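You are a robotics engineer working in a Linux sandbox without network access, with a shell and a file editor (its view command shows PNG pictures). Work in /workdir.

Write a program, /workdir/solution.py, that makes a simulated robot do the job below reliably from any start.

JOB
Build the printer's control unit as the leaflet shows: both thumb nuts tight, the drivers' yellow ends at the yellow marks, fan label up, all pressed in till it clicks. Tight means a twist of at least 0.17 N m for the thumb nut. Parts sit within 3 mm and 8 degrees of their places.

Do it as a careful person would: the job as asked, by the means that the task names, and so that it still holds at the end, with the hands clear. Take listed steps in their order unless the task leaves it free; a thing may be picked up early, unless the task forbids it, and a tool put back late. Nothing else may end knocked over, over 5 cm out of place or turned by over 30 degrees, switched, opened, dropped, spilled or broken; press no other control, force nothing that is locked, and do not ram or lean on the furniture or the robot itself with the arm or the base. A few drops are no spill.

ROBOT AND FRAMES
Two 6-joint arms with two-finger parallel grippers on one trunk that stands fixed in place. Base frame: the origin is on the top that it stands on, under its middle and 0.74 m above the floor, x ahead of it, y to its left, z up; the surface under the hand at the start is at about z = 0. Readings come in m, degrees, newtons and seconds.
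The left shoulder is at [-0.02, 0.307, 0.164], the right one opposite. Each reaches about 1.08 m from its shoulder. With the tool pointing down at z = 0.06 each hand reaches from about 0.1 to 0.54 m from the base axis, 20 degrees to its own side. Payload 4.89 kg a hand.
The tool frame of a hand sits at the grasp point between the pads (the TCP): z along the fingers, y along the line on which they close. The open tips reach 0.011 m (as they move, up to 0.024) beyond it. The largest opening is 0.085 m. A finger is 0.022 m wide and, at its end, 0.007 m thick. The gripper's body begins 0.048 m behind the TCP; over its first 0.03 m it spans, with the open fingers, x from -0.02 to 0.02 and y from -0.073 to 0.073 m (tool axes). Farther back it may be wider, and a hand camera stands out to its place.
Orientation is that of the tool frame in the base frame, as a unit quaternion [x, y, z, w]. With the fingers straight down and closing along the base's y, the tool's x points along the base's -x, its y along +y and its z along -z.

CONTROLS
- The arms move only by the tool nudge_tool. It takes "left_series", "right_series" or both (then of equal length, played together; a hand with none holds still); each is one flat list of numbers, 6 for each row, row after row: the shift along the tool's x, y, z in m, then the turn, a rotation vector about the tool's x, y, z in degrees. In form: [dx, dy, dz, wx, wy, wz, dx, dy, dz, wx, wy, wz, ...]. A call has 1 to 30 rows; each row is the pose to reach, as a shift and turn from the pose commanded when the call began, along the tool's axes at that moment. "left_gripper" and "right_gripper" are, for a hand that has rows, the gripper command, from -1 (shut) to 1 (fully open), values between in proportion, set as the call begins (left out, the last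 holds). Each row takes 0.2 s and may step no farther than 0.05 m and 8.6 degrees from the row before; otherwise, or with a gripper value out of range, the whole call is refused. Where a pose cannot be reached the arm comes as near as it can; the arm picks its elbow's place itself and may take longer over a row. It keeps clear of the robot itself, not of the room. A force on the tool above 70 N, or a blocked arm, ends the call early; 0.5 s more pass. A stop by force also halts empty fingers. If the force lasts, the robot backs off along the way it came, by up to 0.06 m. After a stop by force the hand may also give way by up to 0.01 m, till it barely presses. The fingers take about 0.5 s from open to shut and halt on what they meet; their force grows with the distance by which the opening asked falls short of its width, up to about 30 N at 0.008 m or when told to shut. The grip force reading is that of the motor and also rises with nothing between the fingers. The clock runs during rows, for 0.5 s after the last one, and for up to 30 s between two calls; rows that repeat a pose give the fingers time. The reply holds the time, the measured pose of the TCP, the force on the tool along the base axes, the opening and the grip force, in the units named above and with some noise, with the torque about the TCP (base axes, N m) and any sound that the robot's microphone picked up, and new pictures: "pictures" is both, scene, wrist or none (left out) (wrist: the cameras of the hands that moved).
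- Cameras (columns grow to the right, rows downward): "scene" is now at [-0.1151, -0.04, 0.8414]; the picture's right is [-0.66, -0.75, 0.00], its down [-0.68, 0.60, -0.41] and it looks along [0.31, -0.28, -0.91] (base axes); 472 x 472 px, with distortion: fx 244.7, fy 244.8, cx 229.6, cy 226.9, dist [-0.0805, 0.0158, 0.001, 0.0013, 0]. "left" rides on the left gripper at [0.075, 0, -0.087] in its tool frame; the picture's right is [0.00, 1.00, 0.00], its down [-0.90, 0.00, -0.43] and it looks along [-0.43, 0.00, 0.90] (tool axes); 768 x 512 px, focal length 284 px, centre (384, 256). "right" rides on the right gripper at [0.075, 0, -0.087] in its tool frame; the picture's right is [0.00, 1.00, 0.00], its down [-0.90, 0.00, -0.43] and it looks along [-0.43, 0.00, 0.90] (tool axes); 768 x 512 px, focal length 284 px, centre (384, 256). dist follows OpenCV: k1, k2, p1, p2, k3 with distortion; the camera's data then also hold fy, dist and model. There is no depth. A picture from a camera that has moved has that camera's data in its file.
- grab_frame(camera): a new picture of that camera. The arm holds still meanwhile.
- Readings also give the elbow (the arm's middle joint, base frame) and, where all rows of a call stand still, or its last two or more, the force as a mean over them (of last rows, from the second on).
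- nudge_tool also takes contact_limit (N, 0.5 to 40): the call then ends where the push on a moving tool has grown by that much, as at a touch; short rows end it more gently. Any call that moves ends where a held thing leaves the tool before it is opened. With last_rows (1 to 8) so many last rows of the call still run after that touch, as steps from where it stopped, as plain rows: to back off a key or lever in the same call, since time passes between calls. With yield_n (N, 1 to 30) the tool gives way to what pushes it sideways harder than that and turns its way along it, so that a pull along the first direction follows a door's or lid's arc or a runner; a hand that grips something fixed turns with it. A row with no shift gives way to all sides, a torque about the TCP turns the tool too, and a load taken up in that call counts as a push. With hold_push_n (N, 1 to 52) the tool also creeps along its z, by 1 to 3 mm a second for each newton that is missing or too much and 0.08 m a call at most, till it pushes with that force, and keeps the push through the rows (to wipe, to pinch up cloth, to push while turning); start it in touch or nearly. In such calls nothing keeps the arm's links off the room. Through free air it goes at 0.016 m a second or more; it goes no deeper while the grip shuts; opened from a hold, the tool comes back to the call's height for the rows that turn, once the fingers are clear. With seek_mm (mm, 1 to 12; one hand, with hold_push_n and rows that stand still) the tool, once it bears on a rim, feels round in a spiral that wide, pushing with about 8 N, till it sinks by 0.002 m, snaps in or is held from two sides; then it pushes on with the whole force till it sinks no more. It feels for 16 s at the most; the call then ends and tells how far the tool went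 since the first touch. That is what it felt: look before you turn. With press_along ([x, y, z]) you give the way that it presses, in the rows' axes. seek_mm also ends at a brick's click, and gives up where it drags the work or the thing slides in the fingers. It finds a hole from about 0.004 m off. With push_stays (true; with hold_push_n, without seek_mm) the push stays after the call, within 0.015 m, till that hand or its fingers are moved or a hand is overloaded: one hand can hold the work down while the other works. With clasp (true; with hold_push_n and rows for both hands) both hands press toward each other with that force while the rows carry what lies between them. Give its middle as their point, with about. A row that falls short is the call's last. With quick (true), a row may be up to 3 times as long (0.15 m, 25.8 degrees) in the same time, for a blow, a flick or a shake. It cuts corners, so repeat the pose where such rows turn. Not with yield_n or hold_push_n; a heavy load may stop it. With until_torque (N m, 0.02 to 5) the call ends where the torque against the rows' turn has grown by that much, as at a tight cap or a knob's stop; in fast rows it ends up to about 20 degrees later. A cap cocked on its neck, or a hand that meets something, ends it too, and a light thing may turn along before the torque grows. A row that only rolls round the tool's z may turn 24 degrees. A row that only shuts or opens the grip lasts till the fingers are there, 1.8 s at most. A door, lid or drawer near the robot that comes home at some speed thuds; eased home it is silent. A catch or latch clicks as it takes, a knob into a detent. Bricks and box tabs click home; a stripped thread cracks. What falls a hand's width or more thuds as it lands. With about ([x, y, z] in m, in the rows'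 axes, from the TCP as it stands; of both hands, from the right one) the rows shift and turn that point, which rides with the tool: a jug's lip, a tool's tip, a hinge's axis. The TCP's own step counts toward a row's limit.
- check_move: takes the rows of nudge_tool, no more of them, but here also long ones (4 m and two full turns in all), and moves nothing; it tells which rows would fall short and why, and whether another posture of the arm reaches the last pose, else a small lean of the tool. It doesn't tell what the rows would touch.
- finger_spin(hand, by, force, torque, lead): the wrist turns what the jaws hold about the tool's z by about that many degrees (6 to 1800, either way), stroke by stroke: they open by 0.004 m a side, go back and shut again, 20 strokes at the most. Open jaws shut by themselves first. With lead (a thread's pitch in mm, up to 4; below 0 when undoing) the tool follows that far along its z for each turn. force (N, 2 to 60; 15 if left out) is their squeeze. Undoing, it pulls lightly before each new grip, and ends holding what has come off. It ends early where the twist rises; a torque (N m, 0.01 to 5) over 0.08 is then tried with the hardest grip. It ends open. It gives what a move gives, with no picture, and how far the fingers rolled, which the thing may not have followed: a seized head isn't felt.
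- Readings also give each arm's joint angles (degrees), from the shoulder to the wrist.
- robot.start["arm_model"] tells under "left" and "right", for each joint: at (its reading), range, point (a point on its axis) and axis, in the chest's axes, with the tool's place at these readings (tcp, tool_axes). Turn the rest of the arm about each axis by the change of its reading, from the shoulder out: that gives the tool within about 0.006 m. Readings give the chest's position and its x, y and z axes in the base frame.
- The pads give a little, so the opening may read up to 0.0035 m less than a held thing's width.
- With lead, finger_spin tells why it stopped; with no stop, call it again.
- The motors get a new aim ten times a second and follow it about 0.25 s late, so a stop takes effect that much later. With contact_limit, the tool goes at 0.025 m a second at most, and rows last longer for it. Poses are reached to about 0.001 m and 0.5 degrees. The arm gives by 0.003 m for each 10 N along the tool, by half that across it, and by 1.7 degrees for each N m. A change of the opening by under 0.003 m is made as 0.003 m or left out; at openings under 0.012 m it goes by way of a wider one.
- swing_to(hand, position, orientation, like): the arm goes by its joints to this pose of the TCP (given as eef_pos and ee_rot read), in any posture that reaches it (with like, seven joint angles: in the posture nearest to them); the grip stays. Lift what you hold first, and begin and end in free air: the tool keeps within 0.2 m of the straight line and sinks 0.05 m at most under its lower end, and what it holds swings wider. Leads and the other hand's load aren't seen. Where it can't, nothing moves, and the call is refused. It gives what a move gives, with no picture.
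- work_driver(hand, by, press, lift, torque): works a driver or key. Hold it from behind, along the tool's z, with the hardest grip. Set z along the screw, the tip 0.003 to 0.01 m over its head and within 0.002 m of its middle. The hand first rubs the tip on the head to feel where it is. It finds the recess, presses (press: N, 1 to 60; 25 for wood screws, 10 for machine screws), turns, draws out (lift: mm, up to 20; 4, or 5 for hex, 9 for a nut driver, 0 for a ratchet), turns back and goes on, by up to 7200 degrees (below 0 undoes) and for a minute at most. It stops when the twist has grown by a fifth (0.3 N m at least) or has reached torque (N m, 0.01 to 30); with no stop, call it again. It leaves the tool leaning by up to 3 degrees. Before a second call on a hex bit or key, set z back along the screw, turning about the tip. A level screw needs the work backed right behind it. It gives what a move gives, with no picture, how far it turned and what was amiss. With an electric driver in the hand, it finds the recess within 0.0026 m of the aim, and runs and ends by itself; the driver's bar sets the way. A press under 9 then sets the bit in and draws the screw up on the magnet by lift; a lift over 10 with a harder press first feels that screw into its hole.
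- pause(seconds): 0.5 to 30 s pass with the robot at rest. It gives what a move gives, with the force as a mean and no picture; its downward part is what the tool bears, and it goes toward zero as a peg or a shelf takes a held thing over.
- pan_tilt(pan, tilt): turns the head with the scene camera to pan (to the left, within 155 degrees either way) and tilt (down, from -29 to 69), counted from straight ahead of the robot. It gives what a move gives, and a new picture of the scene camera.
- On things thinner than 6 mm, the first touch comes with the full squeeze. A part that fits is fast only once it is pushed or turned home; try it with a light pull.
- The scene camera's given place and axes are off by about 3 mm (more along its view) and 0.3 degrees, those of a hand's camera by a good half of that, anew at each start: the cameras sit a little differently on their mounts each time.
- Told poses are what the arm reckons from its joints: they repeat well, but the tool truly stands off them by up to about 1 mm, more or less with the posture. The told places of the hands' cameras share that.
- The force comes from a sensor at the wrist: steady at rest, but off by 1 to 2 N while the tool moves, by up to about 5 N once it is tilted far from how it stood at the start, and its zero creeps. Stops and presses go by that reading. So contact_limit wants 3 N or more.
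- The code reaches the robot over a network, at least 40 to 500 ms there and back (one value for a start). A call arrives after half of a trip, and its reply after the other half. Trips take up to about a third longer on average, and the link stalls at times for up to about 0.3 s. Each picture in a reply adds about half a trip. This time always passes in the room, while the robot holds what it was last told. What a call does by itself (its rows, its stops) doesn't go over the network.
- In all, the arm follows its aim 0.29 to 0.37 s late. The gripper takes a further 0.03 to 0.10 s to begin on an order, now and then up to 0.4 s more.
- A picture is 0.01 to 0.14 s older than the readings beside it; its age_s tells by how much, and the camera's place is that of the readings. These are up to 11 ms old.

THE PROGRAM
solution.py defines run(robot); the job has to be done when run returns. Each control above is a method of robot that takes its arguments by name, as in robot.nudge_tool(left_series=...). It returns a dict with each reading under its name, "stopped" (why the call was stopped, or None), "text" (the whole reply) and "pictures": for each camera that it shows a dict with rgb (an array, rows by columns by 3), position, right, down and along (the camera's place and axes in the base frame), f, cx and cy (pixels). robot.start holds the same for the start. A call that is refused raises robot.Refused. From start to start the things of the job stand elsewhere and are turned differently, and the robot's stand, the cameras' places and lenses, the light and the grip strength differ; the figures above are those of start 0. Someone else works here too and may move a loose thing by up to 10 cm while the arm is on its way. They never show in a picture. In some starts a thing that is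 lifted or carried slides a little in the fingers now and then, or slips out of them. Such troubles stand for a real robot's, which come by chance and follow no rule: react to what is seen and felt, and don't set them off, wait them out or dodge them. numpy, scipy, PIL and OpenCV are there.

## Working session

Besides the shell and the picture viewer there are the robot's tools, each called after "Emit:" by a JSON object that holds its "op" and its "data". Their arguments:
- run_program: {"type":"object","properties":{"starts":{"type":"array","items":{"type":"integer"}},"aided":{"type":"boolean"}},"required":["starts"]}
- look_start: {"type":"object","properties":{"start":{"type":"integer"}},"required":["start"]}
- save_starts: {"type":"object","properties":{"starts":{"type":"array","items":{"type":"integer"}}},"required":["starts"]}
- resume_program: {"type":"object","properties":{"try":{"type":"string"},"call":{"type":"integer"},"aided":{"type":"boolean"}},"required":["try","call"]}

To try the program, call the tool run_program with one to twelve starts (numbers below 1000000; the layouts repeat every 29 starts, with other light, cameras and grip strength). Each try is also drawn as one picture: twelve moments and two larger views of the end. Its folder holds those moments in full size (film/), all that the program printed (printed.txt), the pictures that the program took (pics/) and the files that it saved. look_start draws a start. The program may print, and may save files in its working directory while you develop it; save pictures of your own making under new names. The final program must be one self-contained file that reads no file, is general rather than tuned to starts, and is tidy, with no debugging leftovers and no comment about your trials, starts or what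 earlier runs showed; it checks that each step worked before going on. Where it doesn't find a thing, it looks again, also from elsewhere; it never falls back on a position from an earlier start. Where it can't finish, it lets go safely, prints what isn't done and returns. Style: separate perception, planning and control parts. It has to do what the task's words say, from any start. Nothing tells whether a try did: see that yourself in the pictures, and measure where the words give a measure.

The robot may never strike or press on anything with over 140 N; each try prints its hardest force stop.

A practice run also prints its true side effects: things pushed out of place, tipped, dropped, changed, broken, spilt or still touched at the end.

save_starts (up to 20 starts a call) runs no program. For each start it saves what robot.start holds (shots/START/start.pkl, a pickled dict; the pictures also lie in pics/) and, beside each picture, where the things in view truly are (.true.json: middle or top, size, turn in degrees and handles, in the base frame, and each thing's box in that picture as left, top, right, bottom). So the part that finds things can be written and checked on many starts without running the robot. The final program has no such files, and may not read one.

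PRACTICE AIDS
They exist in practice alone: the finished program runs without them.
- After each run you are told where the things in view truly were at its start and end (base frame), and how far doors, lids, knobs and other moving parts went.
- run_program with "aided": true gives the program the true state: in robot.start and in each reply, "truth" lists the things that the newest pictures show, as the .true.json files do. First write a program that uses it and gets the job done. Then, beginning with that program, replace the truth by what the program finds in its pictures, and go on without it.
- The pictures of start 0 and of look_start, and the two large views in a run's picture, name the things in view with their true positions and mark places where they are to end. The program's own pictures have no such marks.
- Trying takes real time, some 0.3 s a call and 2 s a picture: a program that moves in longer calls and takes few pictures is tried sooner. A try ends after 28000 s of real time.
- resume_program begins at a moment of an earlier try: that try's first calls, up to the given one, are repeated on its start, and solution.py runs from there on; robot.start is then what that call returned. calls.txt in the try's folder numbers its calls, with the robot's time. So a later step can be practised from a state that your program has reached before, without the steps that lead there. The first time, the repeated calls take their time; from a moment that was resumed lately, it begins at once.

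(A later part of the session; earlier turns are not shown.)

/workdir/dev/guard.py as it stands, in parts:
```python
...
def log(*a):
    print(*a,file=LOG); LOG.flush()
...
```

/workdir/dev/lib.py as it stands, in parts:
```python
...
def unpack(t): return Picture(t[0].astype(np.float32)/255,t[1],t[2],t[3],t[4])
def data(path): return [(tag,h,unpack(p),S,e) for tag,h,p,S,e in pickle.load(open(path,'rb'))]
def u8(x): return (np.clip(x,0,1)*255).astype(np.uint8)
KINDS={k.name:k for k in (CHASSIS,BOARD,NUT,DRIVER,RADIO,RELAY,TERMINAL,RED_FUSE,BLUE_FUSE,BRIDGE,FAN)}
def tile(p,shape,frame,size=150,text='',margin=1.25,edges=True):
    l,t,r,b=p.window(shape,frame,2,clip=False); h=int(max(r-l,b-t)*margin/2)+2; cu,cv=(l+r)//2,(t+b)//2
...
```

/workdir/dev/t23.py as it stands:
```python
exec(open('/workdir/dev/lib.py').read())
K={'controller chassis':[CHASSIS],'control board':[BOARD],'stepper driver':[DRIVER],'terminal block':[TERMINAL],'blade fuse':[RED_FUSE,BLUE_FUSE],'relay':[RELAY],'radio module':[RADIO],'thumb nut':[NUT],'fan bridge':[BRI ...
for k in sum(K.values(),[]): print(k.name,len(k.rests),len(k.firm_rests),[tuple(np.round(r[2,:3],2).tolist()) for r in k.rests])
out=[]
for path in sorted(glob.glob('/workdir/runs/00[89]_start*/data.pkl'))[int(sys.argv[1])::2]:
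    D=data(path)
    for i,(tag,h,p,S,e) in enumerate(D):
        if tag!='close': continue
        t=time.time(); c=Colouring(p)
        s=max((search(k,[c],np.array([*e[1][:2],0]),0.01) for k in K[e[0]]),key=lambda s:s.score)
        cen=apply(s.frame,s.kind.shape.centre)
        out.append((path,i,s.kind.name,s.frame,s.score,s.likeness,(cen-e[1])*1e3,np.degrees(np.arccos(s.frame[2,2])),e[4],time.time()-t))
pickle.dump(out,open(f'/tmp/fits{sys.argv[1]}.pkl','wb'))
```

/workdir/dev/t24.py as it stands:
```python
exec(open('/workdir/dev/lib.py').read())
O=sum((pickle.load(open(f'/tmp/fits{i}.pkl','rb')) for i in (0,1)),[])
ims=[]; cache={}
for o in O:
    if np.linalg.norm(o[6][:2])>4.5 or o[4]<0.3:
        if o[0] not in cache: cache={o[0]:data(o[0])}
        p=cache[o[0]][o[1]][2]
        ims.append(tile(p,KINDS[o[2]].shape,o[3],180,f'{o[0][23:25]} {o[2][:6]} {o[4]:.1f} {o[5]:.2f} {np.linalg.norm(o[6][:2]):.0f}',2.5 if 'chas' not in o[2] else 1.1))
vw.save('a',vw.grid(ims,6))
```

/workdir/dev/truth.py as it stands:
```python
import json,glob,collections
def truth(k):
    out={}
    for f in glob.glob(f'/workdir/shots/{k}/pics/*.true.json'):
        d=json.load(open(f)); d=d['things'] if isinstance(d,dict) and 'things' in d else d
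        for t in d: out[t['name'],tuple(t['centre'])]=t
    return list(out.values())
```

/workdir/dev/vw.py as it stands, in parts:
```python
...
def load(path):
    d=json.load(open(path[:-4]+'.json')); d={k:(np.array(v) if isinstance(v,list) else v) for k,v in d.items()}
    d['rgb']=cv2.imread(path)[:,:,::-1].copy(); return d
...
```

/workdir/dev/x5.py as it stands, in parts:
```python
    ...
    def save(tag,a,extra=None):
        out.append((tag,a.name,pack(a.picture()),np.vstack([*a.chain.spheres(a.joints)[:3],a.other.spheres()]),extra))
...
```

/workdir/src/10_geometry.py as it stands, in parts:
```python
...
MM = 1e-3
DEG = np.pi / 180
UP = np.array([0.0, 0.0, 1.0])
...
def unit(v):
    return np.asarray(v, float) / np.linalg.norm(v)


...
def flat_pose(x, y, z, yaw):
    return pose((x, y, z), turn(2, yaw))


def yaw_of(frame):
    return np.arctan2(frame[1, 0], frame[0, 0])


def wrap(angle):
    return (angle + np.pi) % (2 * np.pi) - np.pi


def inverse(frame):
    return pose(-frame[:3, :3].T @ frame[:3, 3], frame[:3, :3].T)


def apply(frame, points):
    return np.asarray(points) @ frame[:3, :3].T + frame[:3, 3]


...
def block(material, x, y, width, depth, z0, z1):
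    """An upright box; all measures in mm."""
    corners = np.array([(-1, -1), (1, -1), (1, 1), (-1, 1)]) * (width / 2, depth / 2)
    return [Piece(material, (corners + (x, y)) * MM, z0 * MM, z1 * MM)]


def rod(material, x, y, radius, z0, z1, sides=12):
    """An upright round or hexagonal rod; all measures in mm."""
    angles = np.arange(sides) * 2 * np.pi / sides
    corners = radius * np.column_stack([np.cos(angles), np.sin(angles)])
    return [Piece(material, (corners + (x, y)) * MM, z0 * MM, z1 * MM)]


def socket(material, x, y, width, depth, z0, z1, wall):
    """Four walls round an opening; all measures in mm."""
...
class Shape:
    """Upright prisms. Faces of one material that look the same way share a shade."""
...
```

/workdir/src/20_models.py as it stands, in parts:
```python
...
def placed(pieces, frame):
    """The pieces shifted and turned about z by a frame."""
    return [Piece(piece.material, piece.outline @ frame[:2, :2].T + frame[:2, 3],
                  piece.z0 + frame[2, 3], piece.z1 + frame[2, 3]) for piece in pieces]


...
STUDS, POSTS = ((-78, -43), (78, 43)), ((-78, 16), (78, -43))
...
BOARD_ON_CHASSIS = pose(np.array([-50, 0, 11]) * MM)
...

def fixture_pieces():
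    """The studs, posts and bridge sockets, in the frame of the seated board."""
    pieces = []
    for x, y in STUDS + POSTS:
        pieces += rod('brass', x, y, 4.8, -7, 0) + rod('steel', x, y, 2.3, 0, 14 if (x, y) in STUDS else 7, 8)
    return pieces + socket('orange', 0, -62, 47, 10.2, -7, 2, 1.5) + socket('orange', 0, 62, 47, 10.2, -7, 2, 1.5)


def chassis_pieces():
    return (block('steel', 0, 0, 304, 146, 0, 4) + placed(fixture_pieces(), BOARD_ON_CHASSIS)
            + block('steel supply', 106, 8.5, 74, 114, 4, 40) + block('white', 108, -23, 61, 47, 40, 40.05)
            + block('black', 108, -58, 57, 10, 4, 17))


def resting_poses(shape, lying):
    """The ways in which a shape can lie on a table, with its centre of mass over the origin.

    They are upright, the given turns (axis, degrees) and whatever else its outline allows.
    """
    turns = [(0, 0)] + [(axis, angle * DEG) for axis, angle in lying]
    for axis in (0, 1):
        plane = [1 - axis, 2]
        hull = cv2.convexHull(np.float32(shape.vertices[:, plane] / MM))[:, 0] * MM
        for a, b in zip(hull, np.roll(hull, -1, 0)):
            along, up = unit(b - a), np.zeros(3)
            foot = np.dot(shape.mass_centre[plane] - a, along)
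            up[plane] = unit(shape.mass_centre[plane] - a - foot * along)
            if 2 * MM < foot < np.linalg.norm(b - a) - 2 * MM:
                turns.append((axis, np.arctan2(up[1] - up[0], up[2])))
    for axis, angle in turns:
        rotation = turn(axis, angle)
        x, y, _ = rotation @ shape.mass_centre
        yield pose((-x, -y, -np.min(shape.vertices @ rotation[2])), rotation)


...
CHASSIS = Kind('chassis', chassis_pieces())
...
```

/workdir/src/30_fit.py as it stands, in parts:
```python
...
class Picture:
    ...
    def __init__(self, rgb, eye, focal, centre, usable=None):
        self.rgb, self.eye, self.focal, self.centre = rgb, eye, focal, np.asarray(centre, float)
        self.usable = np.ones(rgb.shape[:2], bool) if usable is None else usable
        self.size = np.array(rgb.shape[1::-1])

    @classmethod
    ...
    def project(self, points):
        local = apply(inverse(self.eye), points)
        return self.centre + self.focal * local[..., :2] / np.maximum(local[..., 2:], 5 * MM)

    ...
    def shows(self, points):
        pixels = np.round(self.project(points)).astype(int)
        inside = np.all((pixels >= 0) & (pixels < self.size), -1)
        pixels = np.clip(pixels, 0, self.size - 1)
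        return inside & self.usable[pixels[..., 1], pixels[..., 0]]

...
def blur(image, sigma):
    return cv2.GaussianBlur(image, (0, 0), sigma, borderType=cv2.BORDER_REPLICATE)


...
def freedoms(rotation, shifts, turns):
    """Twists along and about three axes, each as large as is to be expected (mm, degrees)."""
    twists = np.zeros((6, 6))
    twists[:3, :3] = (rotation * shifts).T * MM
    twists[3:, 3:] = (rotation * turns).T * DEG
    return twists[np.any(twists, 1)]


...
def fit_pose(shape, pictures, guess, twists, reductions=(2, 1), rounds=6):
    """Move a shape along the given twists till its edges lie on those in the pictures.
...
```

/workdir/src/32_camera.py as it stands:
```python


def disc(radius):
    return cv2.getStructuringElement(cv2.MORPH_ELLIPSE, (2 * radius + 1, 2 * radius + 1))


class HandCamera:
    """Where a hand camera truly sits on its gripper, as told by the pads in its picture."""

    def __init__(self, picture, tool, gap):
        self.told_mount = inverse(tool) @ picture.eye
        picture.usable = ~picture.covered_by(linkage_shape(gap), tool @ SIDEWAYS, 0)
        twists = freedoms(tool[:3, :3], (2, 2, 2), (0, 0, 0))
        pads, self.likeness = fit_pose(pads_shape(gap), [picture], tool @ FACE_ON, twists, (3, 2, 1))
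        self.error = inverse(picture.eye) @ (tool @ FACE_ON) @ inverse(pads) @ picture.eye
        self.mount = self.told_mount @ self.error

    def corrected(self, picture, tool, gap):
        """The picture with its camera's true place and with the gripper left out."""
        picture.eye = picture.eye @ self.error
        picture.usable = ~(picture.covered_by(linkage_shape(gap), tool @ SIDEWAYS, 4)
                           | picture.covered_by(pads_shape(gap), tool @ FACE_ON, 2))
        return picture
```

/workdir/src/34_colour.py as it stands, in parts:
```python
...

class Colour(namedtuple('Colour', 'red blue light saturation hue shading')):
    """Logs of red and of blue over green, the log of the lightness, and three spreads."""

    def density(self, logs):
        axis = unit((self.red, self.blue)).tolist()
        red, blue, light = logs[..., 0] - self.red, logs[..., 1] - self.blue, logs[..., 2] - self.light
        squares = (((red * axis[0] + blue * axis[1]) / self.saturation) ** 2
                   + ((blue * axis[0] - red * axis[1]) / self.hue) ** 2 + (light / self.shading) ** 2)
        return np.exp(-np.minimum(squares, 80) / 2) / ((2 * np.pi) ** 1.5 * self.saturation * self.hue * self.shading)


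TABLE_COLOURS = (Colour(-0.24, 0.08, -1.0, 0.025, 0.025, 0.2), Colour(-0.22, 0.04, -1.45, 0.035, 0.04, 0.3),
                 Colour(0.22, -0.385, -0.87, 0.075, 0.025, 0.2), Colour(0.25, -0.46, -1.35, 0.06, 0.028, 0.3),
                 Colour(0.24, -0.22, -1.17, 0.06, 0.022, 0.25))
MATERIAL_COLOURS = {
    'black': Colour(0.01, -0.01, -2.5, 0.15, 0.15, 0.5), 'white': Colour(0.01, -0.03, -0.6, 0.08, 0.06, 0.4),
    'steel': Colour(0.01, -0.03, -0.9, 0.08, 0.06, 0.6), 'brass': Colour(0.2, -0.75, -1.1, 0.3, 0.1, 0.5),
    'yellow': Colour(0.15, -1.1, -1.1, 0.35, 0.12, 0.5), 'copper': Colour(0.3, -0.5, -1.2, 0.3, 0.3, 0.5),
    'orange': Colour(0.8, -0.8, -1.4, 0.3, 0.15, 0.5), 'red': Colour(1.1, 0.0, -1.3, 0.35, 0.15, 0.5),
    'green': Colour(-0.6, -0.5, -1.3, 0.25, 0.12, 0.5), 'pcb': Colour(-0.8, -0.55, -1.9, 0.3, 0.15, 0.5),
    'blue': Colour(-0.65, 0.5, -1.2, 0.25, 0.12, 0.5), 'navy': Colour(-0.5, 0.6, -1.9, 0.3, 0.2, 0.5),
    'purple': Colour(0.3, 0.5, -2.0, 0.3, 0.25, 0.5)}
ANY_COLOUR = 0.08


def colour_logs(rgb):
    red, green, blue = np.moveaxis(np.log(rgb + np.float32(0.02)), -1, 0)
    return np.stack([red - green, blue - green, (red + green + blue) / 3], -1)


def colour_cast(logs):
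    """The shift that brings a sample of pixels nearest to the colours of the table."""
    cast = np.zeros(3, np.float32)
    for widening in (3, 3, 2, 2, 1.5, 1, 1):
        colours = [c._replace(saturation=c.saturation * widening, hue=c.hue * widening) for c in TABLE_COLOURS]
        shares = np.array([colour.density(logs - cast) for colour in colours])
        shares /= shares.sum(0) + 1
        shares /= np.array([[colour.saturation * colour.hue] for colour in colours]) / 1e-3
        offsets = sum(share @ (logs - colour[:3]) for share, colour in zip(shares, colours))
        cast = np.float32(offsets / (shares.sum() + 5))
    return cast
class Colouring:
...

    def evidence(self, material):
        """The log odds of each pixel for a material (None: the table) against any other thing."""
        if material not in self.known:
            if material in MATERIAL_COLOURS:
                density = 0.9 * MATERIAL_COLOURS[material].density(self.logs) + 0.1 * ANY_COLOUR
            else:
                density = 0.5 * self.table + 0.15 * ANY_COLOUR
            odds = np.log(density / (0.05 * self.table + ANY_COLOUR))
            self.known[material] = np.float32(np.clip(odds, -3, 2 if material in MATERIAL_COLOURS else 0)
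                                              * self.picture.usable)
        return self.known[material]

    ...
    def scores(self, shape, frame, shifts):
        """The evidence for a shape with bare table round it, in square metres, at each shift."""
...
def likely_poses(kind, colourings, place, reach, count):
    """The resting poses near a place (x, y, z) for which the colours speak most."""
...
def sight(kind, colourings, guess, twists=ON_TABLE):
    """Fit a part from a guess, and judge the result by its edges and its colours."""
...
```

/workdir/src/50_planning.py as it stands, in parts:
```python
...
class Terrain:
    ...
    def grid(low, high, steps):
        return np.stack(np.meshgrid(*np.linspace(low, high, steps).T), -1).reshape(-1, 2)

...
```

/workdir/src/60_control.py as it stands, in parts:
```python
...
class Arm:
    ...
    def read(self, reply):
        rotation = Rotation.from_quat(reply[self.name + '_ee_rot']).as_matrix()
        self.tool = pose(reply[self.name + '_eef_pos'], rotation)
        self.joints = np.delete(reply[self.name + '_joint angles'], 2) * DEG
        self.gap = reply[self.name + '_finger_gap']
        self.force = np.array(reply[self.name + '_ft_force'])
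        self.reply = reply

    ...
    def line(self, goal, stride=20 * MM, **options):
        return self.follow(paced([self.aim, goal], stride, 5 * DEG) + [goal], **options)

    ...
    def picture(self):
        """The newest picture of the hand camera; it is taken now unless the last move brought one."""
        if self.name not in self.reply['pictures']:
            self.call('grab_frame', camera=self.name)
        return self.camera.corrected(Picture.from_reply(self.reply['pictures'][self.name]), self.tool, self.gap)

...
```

```bash
cd /workdir && python - <<'E'
p='/workdir/src/34_colour.py'; s=open(p).read()
a=s.index("class Colour("); b=s.index("    def evidence")
s=s[:a]+'''class Colour(namedtuple('Colour', 'red blue light saturation hue shading')):
    """Two opponent chromas, the log of the lightness, and three spreads."""

    def density(self, tones):
        axis = unit((self.red, self.blue)).tolist()
        red, blue, light = tones[..., 0] - self.red, tones[..., 1] - self.blue, tones[..., 2] - self.light
        squares = (((red * axis[0] + blue * axis[1]) / self.saturation) ** 2
                   + ((blue * axis[0] - red * axis[1]) / self.hue) ** 2 + (light / self.shading) ** 2)
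        return np.exp(-np.minimum(squares, 80) / 2) / ((2 * np.pi) ** 1.5 * self.saturation * self.hue * self.shading)


TABLE_COLOURS = (Colour(-0.25, 0.11, -0.95, 0.025, 0.02, 0.2), Colour(-0.21, 0.07, -1.4, 0.035, 0.025, 0.3),
                 Colour(0.33, -0.205, -0.8, 0.07, 0.02, 0.2), Colour(0.39, -0.245, -1.25, 0.05, 0.02, 0.3),
                 Colour(0.27, -0.1, -1.12, 0.055, 0.018, 0.25))
MATERIAL_COLOURS = {
    'black': Colour(0.01, -0.01, -2.2, 0.12, 0.1, 0.65), 'white': Colour(0.01, -0.01, -0.45, 0.06, 0.045, 0.35),
    'steel': Colour(0.01, -0.01, -0.95, 0.07, 0.05, 0.5), 'brass': Colour(0.39, -0.37, -1.25, 0.24, 0.05, 0.45),
    'yellow': Colour(0.53, -0.6, -0.9, 0.25, 0.05, 0.35), 'copper': Colour(0.29, -0.25, -1.25, 0.25, 0.13, 0.5),
    'orange': Colour(0.9, -0.29, -1.25, 0.3, 0.06, 0.4), 'red': Colour(1.3, -0.07, -1.35, 0.3, 0.05, 0.35),
    'green': Colour(-0.35, -0.43, -1.4, 0.15, 0.06, 0.55), 'pcb': Colour(-0.37, -0.42, -1.8, 0.24, 0.1, 0.45),
    'blue': Colour(-0.66, 0.57, -1.25, 0.18, 0.05, 0.4), 'navy': Colour(-0.6, 0.52, -1.15, 0.25, 0.07, 0.6),
    'purple': Colour(-0.07, 0.41, -1.15, 0.15, 0.08, 0.45)}
ANY_COLOUR = 0.1


def tones_of(rgb):
    red, green, blue = np.moveaxis(rgb * np.float32((1, 1, 1.07)), -1, 0)
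    light = (red + green + blue) / 3 + 0.03
    return np.stack([0.87 * (red - (green + blue) / 2) / light, 0.75 * (blue - green) / light, np.log(light)], -1)


def colour_cast(tones):
    """The shift that brings a sample of pixels nearest to the colours of the table."""
    cast = np.zeros(3, np.float32)
    for widening in (3, 3, 2, 2, 1.5, 1, 1):
        colours = [c._replace(saturation=c.saturation * widening, hue=c.hue * widening) for c in TABLE_COLOURS]
        shares = np.array([colour.density(tones - cast) for colour in colours])
        shares /= shares.sum(0) + 1
        shares /= np.array([[colour.saturation * colour.hue] for colour in colours]) / 1e-3
        offsets = sum(share @ (tones - colour[:3]) for share, colour in zip(shares, colours))
        cast = np.float32(offsets / (shares.sum() + 5))
    return cast


class Colouring:
    """What the colours of a picture's pixels say they show."""

    def __init__(self, picture):
        self.picture, self.known = picture, {}
        self.tones = tones_of(blur(picture.rgb, 0.5))
        self.tones -= colour_cast(self.tones[picture.usable][::37])
        self.table = sum(colour.density(self.tones) for colour in TABLE_COLOURS) / len(TABLE_COLOURS)

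'''+s[b:]
s=s.replace("0.9 * MATERIAL_COLOURS[material].density(self.logs) + 0.1 * ANY_COLOUR","MATERIAL_COLOURS[material].density(self.tones) + 0.25 * ANY_COLOUR")
open(p,'w').write(s)
E
sed -i "s#sorted(glob.glob('/workdir/runs/00\[89\]_start\*/data.pkl'))#[f for f in sorted(glob.glob('/workdir/runs/00[89]_start*/data.pkl')) if 'start6' not in f]#; /^for k in sum/d; s/np.arccos(s.frame\[2,2\])/np.arccos(np.clip(s.frame[2,2],-1,1))/" dev/t23.py
cat > dev/t23b.py <<'E'
import pickle,numpy as np,collections
np.set_printoptions(precision=2,suppress=True,linewidth=170)
O=sum((pickle.load(open(f'/tmp/fits{i}.pkl','rb')) for i in (0,1)),[])
G=collections.defaultdict(list)
for o in O: G[o[2]].append(o)
for n,v in G.items():
    print(n,len(v),'score',np.percentile([o[4] for o in v],[0,25,50,100]),'like',np.percentile([o[5] for o in v],[0,50,100]),'err',np.percentile([np.linalg.norm(o[6][:2]) for o in v],[50,100]),'tiltbad',[(round(o[7]),o[8]) for o in v if abs(o[7]-o[8])>3],'t',round(np.mean([o[9] for o in v]),1))
E
export OMP_NUM_THREADS=1; (timeout 500 python dev/t23.py 0 & timeout 500 python dev/t23.py 1 >/dev/null; wait); python dev/t23b.py; python dev/t24.py
```

```text
terminal block 9 score [2.07 2.23 2.38 2.48] like [0.7  0.83 0.89] err [0.63 2.43] tiltbad [] t 0.4
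driver 9 score [0.74 1.55 1.64 1.87] like [0.58 0.71 0.77] err [1.23 2.11] tiltbad [] t 0.6
fan bridge 4 score [1.01 1.05 1.16 2.05] like [0.52 0.83 0.87] err [1.72 2.54] tiltbad [] t 1.2
chassis 18 score [2.8  3.35 3.49 3.97] like [0.05 0.35 0.49] err [1.85 8.87] tiltbad [] t 2.0
red fuse 8 score [2.35 2.72 2.86 3.03] like [0.58 0.87 0.93] err [0.88 1.94] tiltbad [] t 0.5
thumb nut 9 score [-2.53  1.34  1.68  1.83] like [0.31 0.86 0.94] err [ 1.66 17.17] tiltbad [(59, 0), (90, 0)] t 0.3
board 9 score [2.62 2.72 2.79 3.03] like [0.61 0.66 0.72] err [1.57 2.61] tiltbad [] t 1.8
radio 9 score [0.33 0.92 0.97 1.17] like [0.29 0.83 0.89] err [ 1.82 10.62] tiltbad [(180, 100)] t 0.6
blue fuse 8 score [1.64 2.53 3.02 3.36] like [0.84 0.85 0.9 ] err [1.7  5.84] tiltbad [] t 0.4
relay 9 score [1.95 2.05 2.11 2.22] like [0.91 0.95 0.98] err [1.87 2.31] tiltbad [] t 0.3
fan 3 score [3.94 3.99 4.05 4.06] like [0.75 0.79 0.87] err [1.31 2.41] tiltbad [] t 0.6
```

View /workdir/v/a.png

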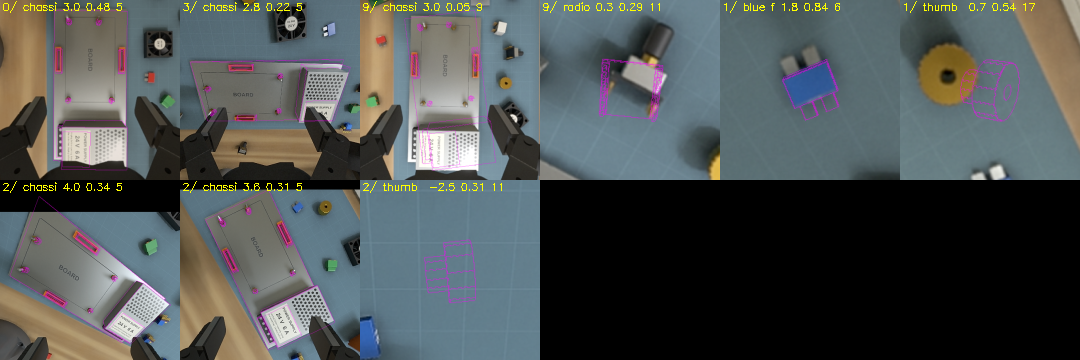

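```bash
cd /workdir && cat > dev/t27.py <<'E'
exec(open('/workdir/dev/lib.py').read())
O=sum((pickle.load(open(f'/tmp/fits{i}.pkl','rb')) for i in (0,1)),[])
ims=[]
for o in O:
    if np.linalg.norm(o[6][:2])>4.5 and o[2] in('radio','blue fuse'):
        tag,h,p,S,e=data(o[0])[o[1]]; c=Colouring(p); k=KINDS[o[2]]
        for f in likely_poses(k,[c],np.array([*e[1][:2],0]),0.01,5):
            ims.append(tile(p,k.shape,f,130,'%.2f'%(c.scores(k.shape,f,np.zeros((1,3)))[0]/k.shape.outline_area),1.6))
            s=sight(k,[c],f); ims.append(tile(p,k.shape,s.frame,130,'%.2f %.2f'%(s.score,s.likeness),1.6))
        print(e, c.tones[tuple(np.int32(p.project(e[1]))[::-1])])
vw.save('a',vw.grid(ims,10))
E
python dev/t27.py
```

```text
('radio module', [0.472, -0.357, 0.009], [0.024, 0.022, 0.038], 92.0, 100) [ 0.362 -0.337 -0.907]
('blade fuse', [0.436, -0.116, 0.003], [0.005, 0.019, 0.019], 83.0, 90) [-0.58   0.579 -1.343]
```

View /workdir/v/a.png

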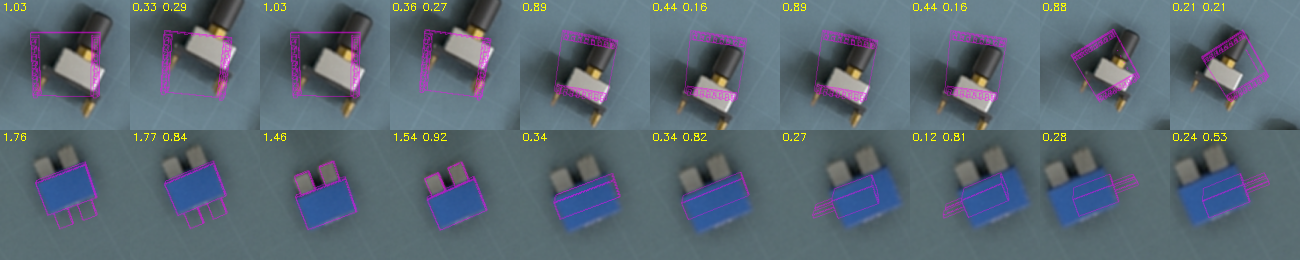

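```bash
cd /workdir && cat > dev/t28.py <<'E'
exec(open('/workdir/dev/lib.py').read())
O=sum((pickle.load(open(f'/tmp/fits{i}.pkl','rb')) for i in (0,1)),[])
ims=[]
for o in O:
    if np.linalg.norm(o[6][:2])>4.5 and o[2] in('radio','blue fuse'):
        tag,h,p,S,e=data(o[0])[o[1]]; c=Colouring(p); k=KINDS[o[2]]
        u,v=np.int32(p.project(e[1]))
        print(colour_cast(tones_of(p.rgb)[p.usable][::37]),[c.tones[v+dv-2:v+dv+3,u+du-2:u+du+3].mean((0,1)) for du,dv in((-40,0),(40,0),(0,40),(100,-50),(15,5))])
        ims+= [u8(p.rgb), np.dstack([u8(np.log(c.table/ANY_COLOUR+1e-9)/12+0.5)]*3)]
vw.save('a',cv2.resize(vw.grid(ims,2),None,fx=0.6,fy=0.6,interpolation=cv2.INTER_AREA))
E
python dev/t28.py
```

```text
[-0.04   0.051  0.46 ] [array([-0.172,  0.027, -1.868], dtype=float32), array([-0.212,  0.082, -1.251], dtype=float32), array([-0.148,  0.048, -1.269], dtype=float32), array([-0.207,  0.081, -1.266], dtype=float32), array([-0.201,  0.083, -1.434], dtype=float32)]
[-0.153  0.043  0.239] [array([-0.074,  0.048, -1.23 ], dtype=float32), array([-0.075,  0.049, -1.234], dtype=float32), array([-0.073,  0.047, -1.228], dtype=float32), array([ 0.215, -0.083, -0.848], dtype=float32), array([-0.483,  0.508, -1.283], dtype=float32)]
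```

View /workdir/v/a.png

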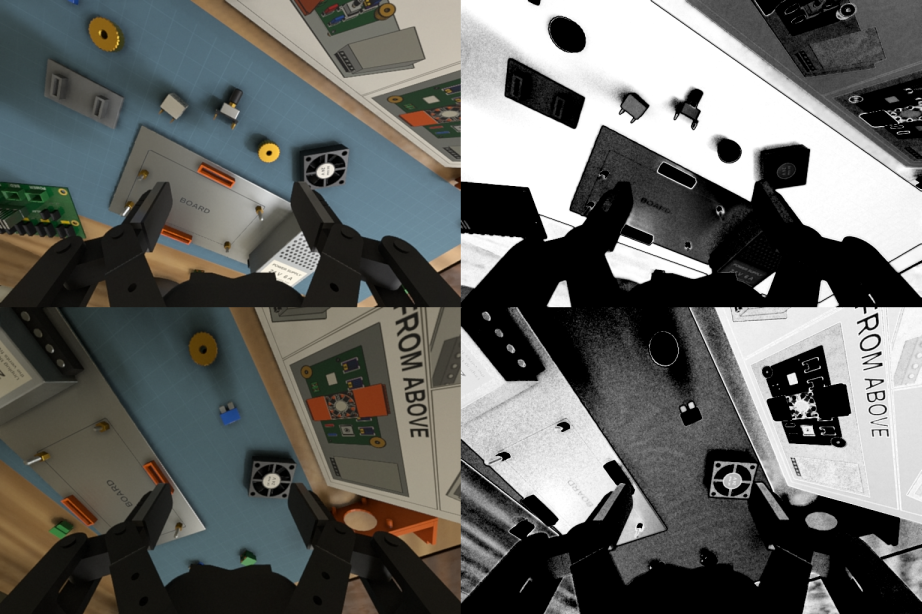

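```bash
cd /workdir && python - <<'E'
p='/workdir/src/34_colour.py'; s=open(p).read()
a=s.index("def colour_cast("); b=s.index("    def evidence")
s=s[:a]+'''class WhiteBalance:
    """The colour cast of a camera, taken from the picture that has shown most of the mat."""

    def __init__(self):
        self.cast, self.support = np.zeros(3, np.float32), 50

    def learn(self, picture):
        offsets = (tones_of(picture.rgb[::6, ::6])[picture.usable[::6, ::6]] - MAT[:3]) * (1, 1, 0)
        cast = np.zeros(3)
        for radius in (0.11, 0.08, 0.05, 0.04, 0.03):
            near = np.linalg.norm(offsets - cast, axis=1) < radius
            cast = offsets[near].sum(0) / max(near.sum(), 1)
        if near.sum() > self.support:
            self.cast, self.support = np.float32(cast), near.sum()


class Colouring:
    """What the colours of a picture's pixels say they show."""

    def __init__(self, picture):
        self.picture, self.known = picture, {}
        self.tones = tones_of(blur(picture.rgb, 0.5)) - picture.balance.cast
        sample = self.tones[picture.usable][::37]
        exposures = np.linspace(-0.5, 0.5, 11)
        fits = [np.log(table_density(sample - UP * exposure) + ANY_COLOUR).sum() - 50 * abs(exposure)
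                for exposure in exposures]
        self.tones[..., 2] -= exposures[np.argmax(fits)]
        self.table = table_density(self.tones)

'''+s[b:]
s=s.replace('''TABLE_COLOURS = (Colour(-0.25, 0.11, -0.95, 0.025, 0.02, 0.2), Colour(-0.21, 0.07, -1.4, 0.035, 0.025, 0.3),
''','''MAT = Colour(-0.25, 0.11, -0.95, 0.025, 0.02, 0.2)
TABLE_COLOURS = (MAT, Colour(-0.22, 0.08, -1.3, 0.03, 0.025, 0.25), Colour(-0.17, 0.04, -1.65, 0.04, 0.03, 0.35),
''')
s=s.replace('''class WhiteBalance:''','''def table_density(tones):
    return sum(colour.density(tones) for colour in TABLE_COLOURS) / len(TABLE_COLOURS)


class WhiteBalance:''')
open(p,'w').write(s)
p='/workdir/src/32_camera.py'; s=open(p).read()
s=s.replace("        self.told_mount = inverse(tool) @ picture.eye\n","        self.balance, told_mount = WhiteBalance(), inverse(tool) @ picture.eye\n").replace("self.told_mount","told_mount")
s=s.replace("""2))
        return picture""","""2))
        picture.balance = self.balance
        self.balance.learn(picture)
        return picture""")
open(p,'w').write(s)
p='/workdir/src/30_fit.py'; s=open(p).read()
s=s.replace("        self.size = np.array(rgb.shape[1::-1])\n","        self.size, self.balance = np.array(rgb.shape[1::-1]), None\n")
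open(p,'w').write(s)
p='/workdir/dev/lib.py'; s=open(p).read()
s=s.replace("def data(path): return [(tag,h,unpack(p),S,e) for tag,h,p,S,e in pickle.load(open(path,'rb'))]","""def data(path):
    D=[(tag,h,unpack(p),S,e) for tag,h,p,S,e in pickle.load(open(path,'rb'))]; B={'left':WhiteBalance(),'right':WhiteBalance()}
    for d in D: d[2].balance=B[d[1]]; B[d[1]].learn(d[2])
    return D""")
open(p,'w').write(s)
E
export OMP_NUM_THREADS=1; (timeout 500 python dev/t23.py 0 & timeout 500 python dev/t23.py 1 >/dev/null; wait); python dev/t23b.py
cat > dev/t29.py <<'E'
exec(open('/workdir/dev/lib.py').read())
O=sum((pickle.load(open(f'/tmp/fits{i}.pkl','rb')) for i in (0,1)),[])
o=[o for o in O if o[2]=='chassis' and 'start2' in o[0]]+[o for o in O if o[2]=='chassis' and 'start3' in o[0]]
ims=[]
for q in o[:4]:
    p=data(q[0])[q[1]][2]; ims.append(tile(p,CHASSIS.shape,q[3],600,'%.2f'%q[5],1.0))
vw.save('a',vw.grid(ims,2))
E
python dev/t29.py
```

```text
terminal block 9 score [2.1  2.32 2.44 2.52] like [0.7  0.83 0.89] err [0.63 2.43] tiltbad [] t 0.4
driver 9 score [0.75 1.64 1.69 1.95] like [0.58 0.71 0.77] err [1.23 2.11] tiltbad [] t 0.7
fan bridge 4 score [1.03 1.08 1.2  2.23] like [0.52 0.83 0.87] err [1.72 2.54] tiltbad [] t 1.1
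chassis 18 score [2.8  3.39 3.51 3.95] like [0.22 0.37 0.49] err [1.85 5.23] tiltbad [] t 2.0
red fuse 8 score [2.87 2.9  2.96 3.11] like [0.58 0.87 0.93] err [0.88 1.95] tiltbad [] t 0.4
thumb nut 9 score [-2.53  1.87  1.94  1.97] like [0.31 0.87 0.94] err [ 1.57 11.02] tiltbad [(90, 0)] t 0.3
board 9 score [2.61 2.72 2.79 3.01] like [0.61 0.66 0.72] err [1.57 2.61] tiltbad [] t 1.6
radio 9 score [0.83 1.01 1.04 1.21] like [0.74 0.84 0.89] err [1.54 3.41] tiltbad [(105, 100)] t 0.6
blue fuse 8 score [2.38 2.95 3.14 3.39] like [0.84 0.86 0.92] err [1.63 3.15] tiltbad [] t 0.5
relay 9 score [2.12 2.14 2.18 2.26] like [0.91 0.95 0.98] err [1.87 2.31] tiltbad [] t 0.4
fan 3 score [4.02 4.05 4.08 4.1 ] like [0.75 0.79 0.87] err [1.31 2.41] tiltbad [] t 0.6
```

View /workdir/v/a.png

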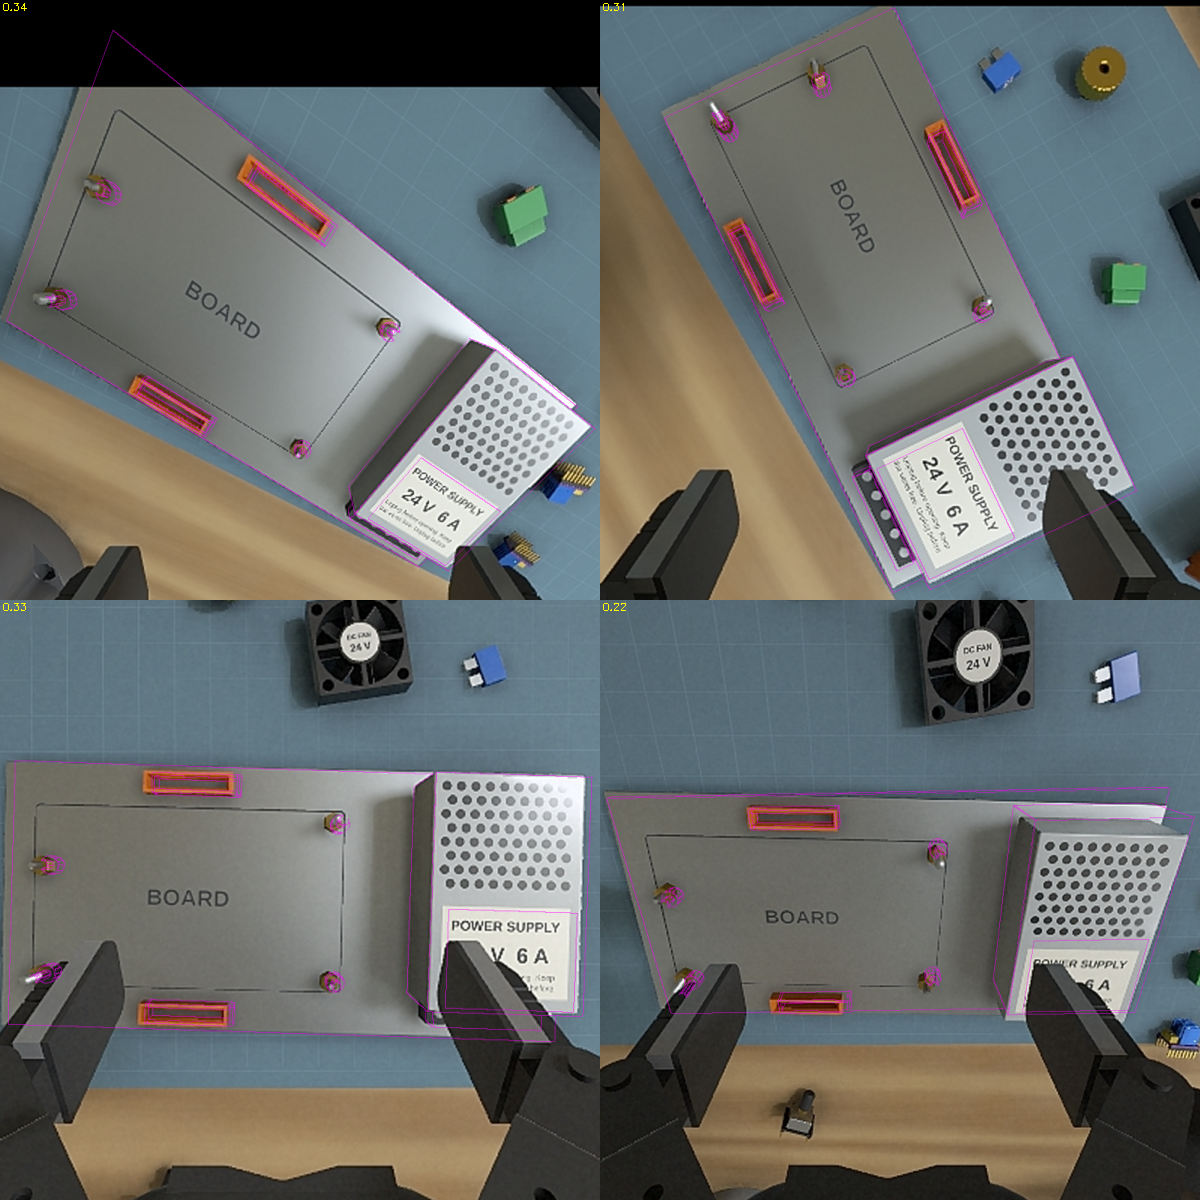

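```bash
cd /workdir && cat > dev/t30.py <<'E'
exec(open('/workdir/dev/lib.py').read())
O=sum((pickle.load(open(f'/tmp/fits{i}.pkl','rb')) for i in (0,1)),[])
FIX=Shape(placed(fixture_pieces(),BOARD_ON_CHASSIS)); V=[]; cache={}
for q in O:
    if q[2]!='chassis': continue
    if q[0] not in cache: cache={q[0]:data(q[0])}
    tag,h,p,S,e=cache[q[0]][q[1]]
    g=flat_pose(*e[1][:2],0,e[3]*DEG)
    f,l=fit_pose(FIX,[p],g,freedoms(np.eye(3),(8,8,3),(0.2,0.2,12)),(2,1),8)
    V.append((p,f)); print(q[0][18:25],round(l,2),(inverse(g)@f)[:3,3]*1e3,round(np.degrees(wrap(yaw_of(f)-yaw_of(g))),2))
pickle.dump([((u8(p.rgb),p.eye,p.focal,p.centre,p.usable),f) for p,f in V],open('/tmp/ch.pkl','wb'))
def ortho(z,x0=-160,x1=160,y0=-80,y1=80,res=0.3):
    X,Y=np.meshgrid(np.arange(x0,x1,res),np.arange(y1,y0,-res)); P=np.dstack([X,Y,X*0+z])*MM; out=[]
    for p,f in V:
        W=apply(f,P); uv=np.float32(p.project(W)); im=cv2.remap(p.rgb,uv[...,0],uv[...,1],cv2.INTER_CUBIC); im[~p.shows(W)]=np.nan; out.append(im)
    im=u8(np.nan_to_num(np.nanmedian(out,0))**0.8)
    for x in range(x0,x1,10): cv2.line(im,(int((x-x0)/res),0),(int((x-x0)/res),6),(255,0,0))
    for y in range(y0,y1,10): cv2.line(im,(0,int((y1-y)/res)),(6,int((y1-y)/res)),(255,0,0))
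    return im
a=ortho(4); b=np.hstack([ortho(z,60,160) for z in (37,40,43)]); b=np.pad(b,((0,0),(0,a.shape[1]-b.shape[1]),(0,0)))
vw.save('a',np.vstack([a,b]))
E
python dev/t30.py 2>/dev/null
```

```text
start0/ 0.85 [ 1.759 -0.524  2.692] -0.16
start0/ 0.79 [ 0.746 -0.928  1.123] -0.08
start10 0.86 [ 0.149 -1.213  2.372] -0.29
start10 0.76 [ 0.114 -1.076  0.081] -0.26
start3/ 0.79 [0.722 1.793 2.4  ] 0.52
start3/ 0.78 [0.365 1.576 0.898] 0.54
start7/ 0.82 [-0.334  0.524  2.126] -0.01
start7/ 0.78 [-0.573 -0.057  1.286] 0.05
start9/ 0.85 [-0.267 -1.795  1.578] -0.16
start9/ 0.8 [ 0.152 -0.892  0.024] -0.24
start1/ 0.79 [1.147 0.38  1.489] 0.1
start1/ 0.83 [0.562 0.119 0.32 ] 0.18
start2/ 0.77 [ 1.7   -0.34   2.027] -0.14
start2/ 0.8 [ 1.839 -0.323  1.758] -0.08
start4/ 0.76 [-0.042 -0.092  1.829] 0.25
start4/ 0.78 [-0.928 -1.415  0.277] 0.26
start8/ 0.84 [0.416 0.185 1.846] 0.36
start8/ 0.85 [-0.533 -0.044  1.01 ] 0.25
```

View /workdir/v/a.png

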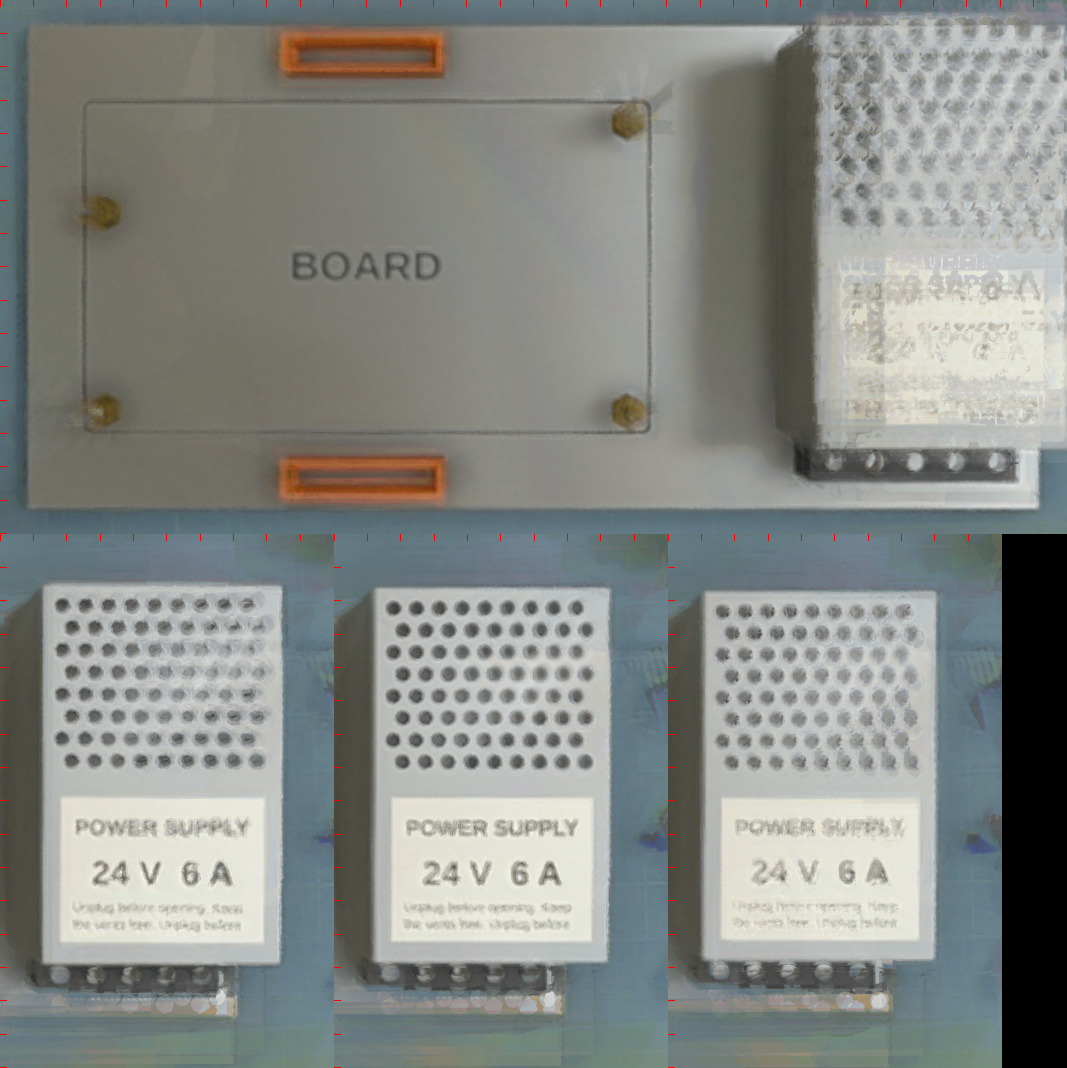

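```bash
cd /workdir && python - <<'E'
p='/workdir/src/20_models.py'; s=open(p).read()
a=s.index("def fixture_pieces"); b=s.index("def resting_poses")
s=s[:a]+'''def fixture_pieces():
    """The studs, posts, bridge sockets and printed outline, in the frame of the seated board."""
    pieces = []
    for x, y in STUDS + POSTS:
        pieces += rod('brass', x, y, 4.8, -7, 0) + rod('steel', x, y, 2.3, 0, 14 if (x, y) in STUDS else 7, 8)
    for side in (-1, 1):
        pieces += socket('orange', 0, side * 62.5, 47, 10.2, -7, 2, 1.5)
        pieces += block('steel line', 0, side * 49.7, 166, 0.8, -7, -6.95)
        pieces += block('steel line', side * 84.8, 0, 0.8, 96, -7, -6.95)
    return pieces


def chassis_pieces():
    return (block('steel', 0, 0, 304, 144.6, 0, 4) + placed(fixture_pieces(), BOARD_ON_CHASSIS)
            + block('steel supply', 107.2, 7.7, 70.5, 112.2, 4, 40) + block('white', 107.7, -20.5, 60.6, 43.2, 40, 40.05)
            + block('black', 107.5, -53, 58, 10, 4, 17))


'''+s[b:]
open(p,'w').write(s)
E
cat > dev/t31.py <<'E'
exec(open('/workdir/dev/lib.py').read())
V=pickle.load(open('/tmp/ch.pkl','rb')); FIX=Shape(placed(fixture_pieces(),BOARD_ON_CHASSIS)); T=freedoms(np.eye(3),(8,8,3),(0.2,0.2,12))
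for t,f in V:
    p=unpack(t); g=f@flat_pose(0.005,0.003,-0.001,0.02)
    a,la=fit_pose(CHASSIS.shape,[p],g,T,(4,2,1),6); b,lb=fit_pose(FIX,[p],a,T,(1,),8)
    print(round(la,2),(inverse(f)@a)[:3,3]*1e3,round(np.degrees(wrap(yaw_of(a)-yaw_of(f))),2),'|',round(lb,2),(inverse(f)@b)[:3,3]*1e3,round(np.degrees(wrap(yaw_of(b)-yaw_of(f))),2))
E
python dev/t31.py
```

```text
0.57 [-0.143  0.047 -1.638] 0.01 | 0.83 [-0.102 -0.024 -1.499] -0.03
0.55 [ 0.13  -0.264  0.229] -0.12 | 0.78 [ 0.657 -0.274 -0.255] 0.03
0.5 [-0.26   0.199 -1.567] 0.01 | 0.83 [-0.283  0.128 -1.483] -0.02
0.59 [0.275 0.049 0.392] -0.09 | 0.72 [0.482 0.163 0.034] -0.08
0.47 [ 0.035 -0.063 -1.011] -0.1 | 0.76 [-0.245 -0.119 -1.307] -0.03
0.24 [0.404 4.483 0.405] 1.9 | 0.45 [0.004 2.474 1.266] 0.35
0.5 [ 0.091  0.099 -0.613] -0.06 | 0.79 [-0.101  0.11  -0.903] -0.01
0.24 [-0.263  3.542  0.601] 1.27 | 0.78 [ 0.017  0.336 -0.407] -0.0
0.5 [-0.007  0.049 -1.143] 0.01 | 0.83 [-0.1   -0.008 -1.076] -0.02
0.65 [0.306 0.114 0.362] -0.0 | 0.77 [0.69  0.242 0.122] -0.01
0.38 [-0.163 -0.024 -1.013] 0.07 | 0.77 [-0.663  0.059 -0.932] 0.12
0.38 [-0.578 -0.182  0.31 ] -0.16 | 0.83 [-0.908  0.201 -1.013] -0.01
0.48 [-0.064 -0.247 -0.374] -0.01 | 0.77 [-0.082 -0.316 -0.465] -0.06
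0.38 [0.148 0.038 0.003] -0.05 | 0.76 [-0.314  0.233 -0.917] 0.04
0.38 [-0.51  -0.061 -0.31 ] -0.1 | 0.72 [-0.588 -0.021 -0.603] -0.03
0.31 [ 0.655 -0.226  1.296] -0.23 | 0.75 [-0.605  0.28  -0.901] -0.03
0.52 [-0.122  0.018 -1.362] -0.1 | 0.82 [-0.314  0.078 -1.473] -0.06
0.27 [ 0.116  1.87  -0.261] 1.19 | 0.84 [-0.226  0.44  -0.406] 0.15
```

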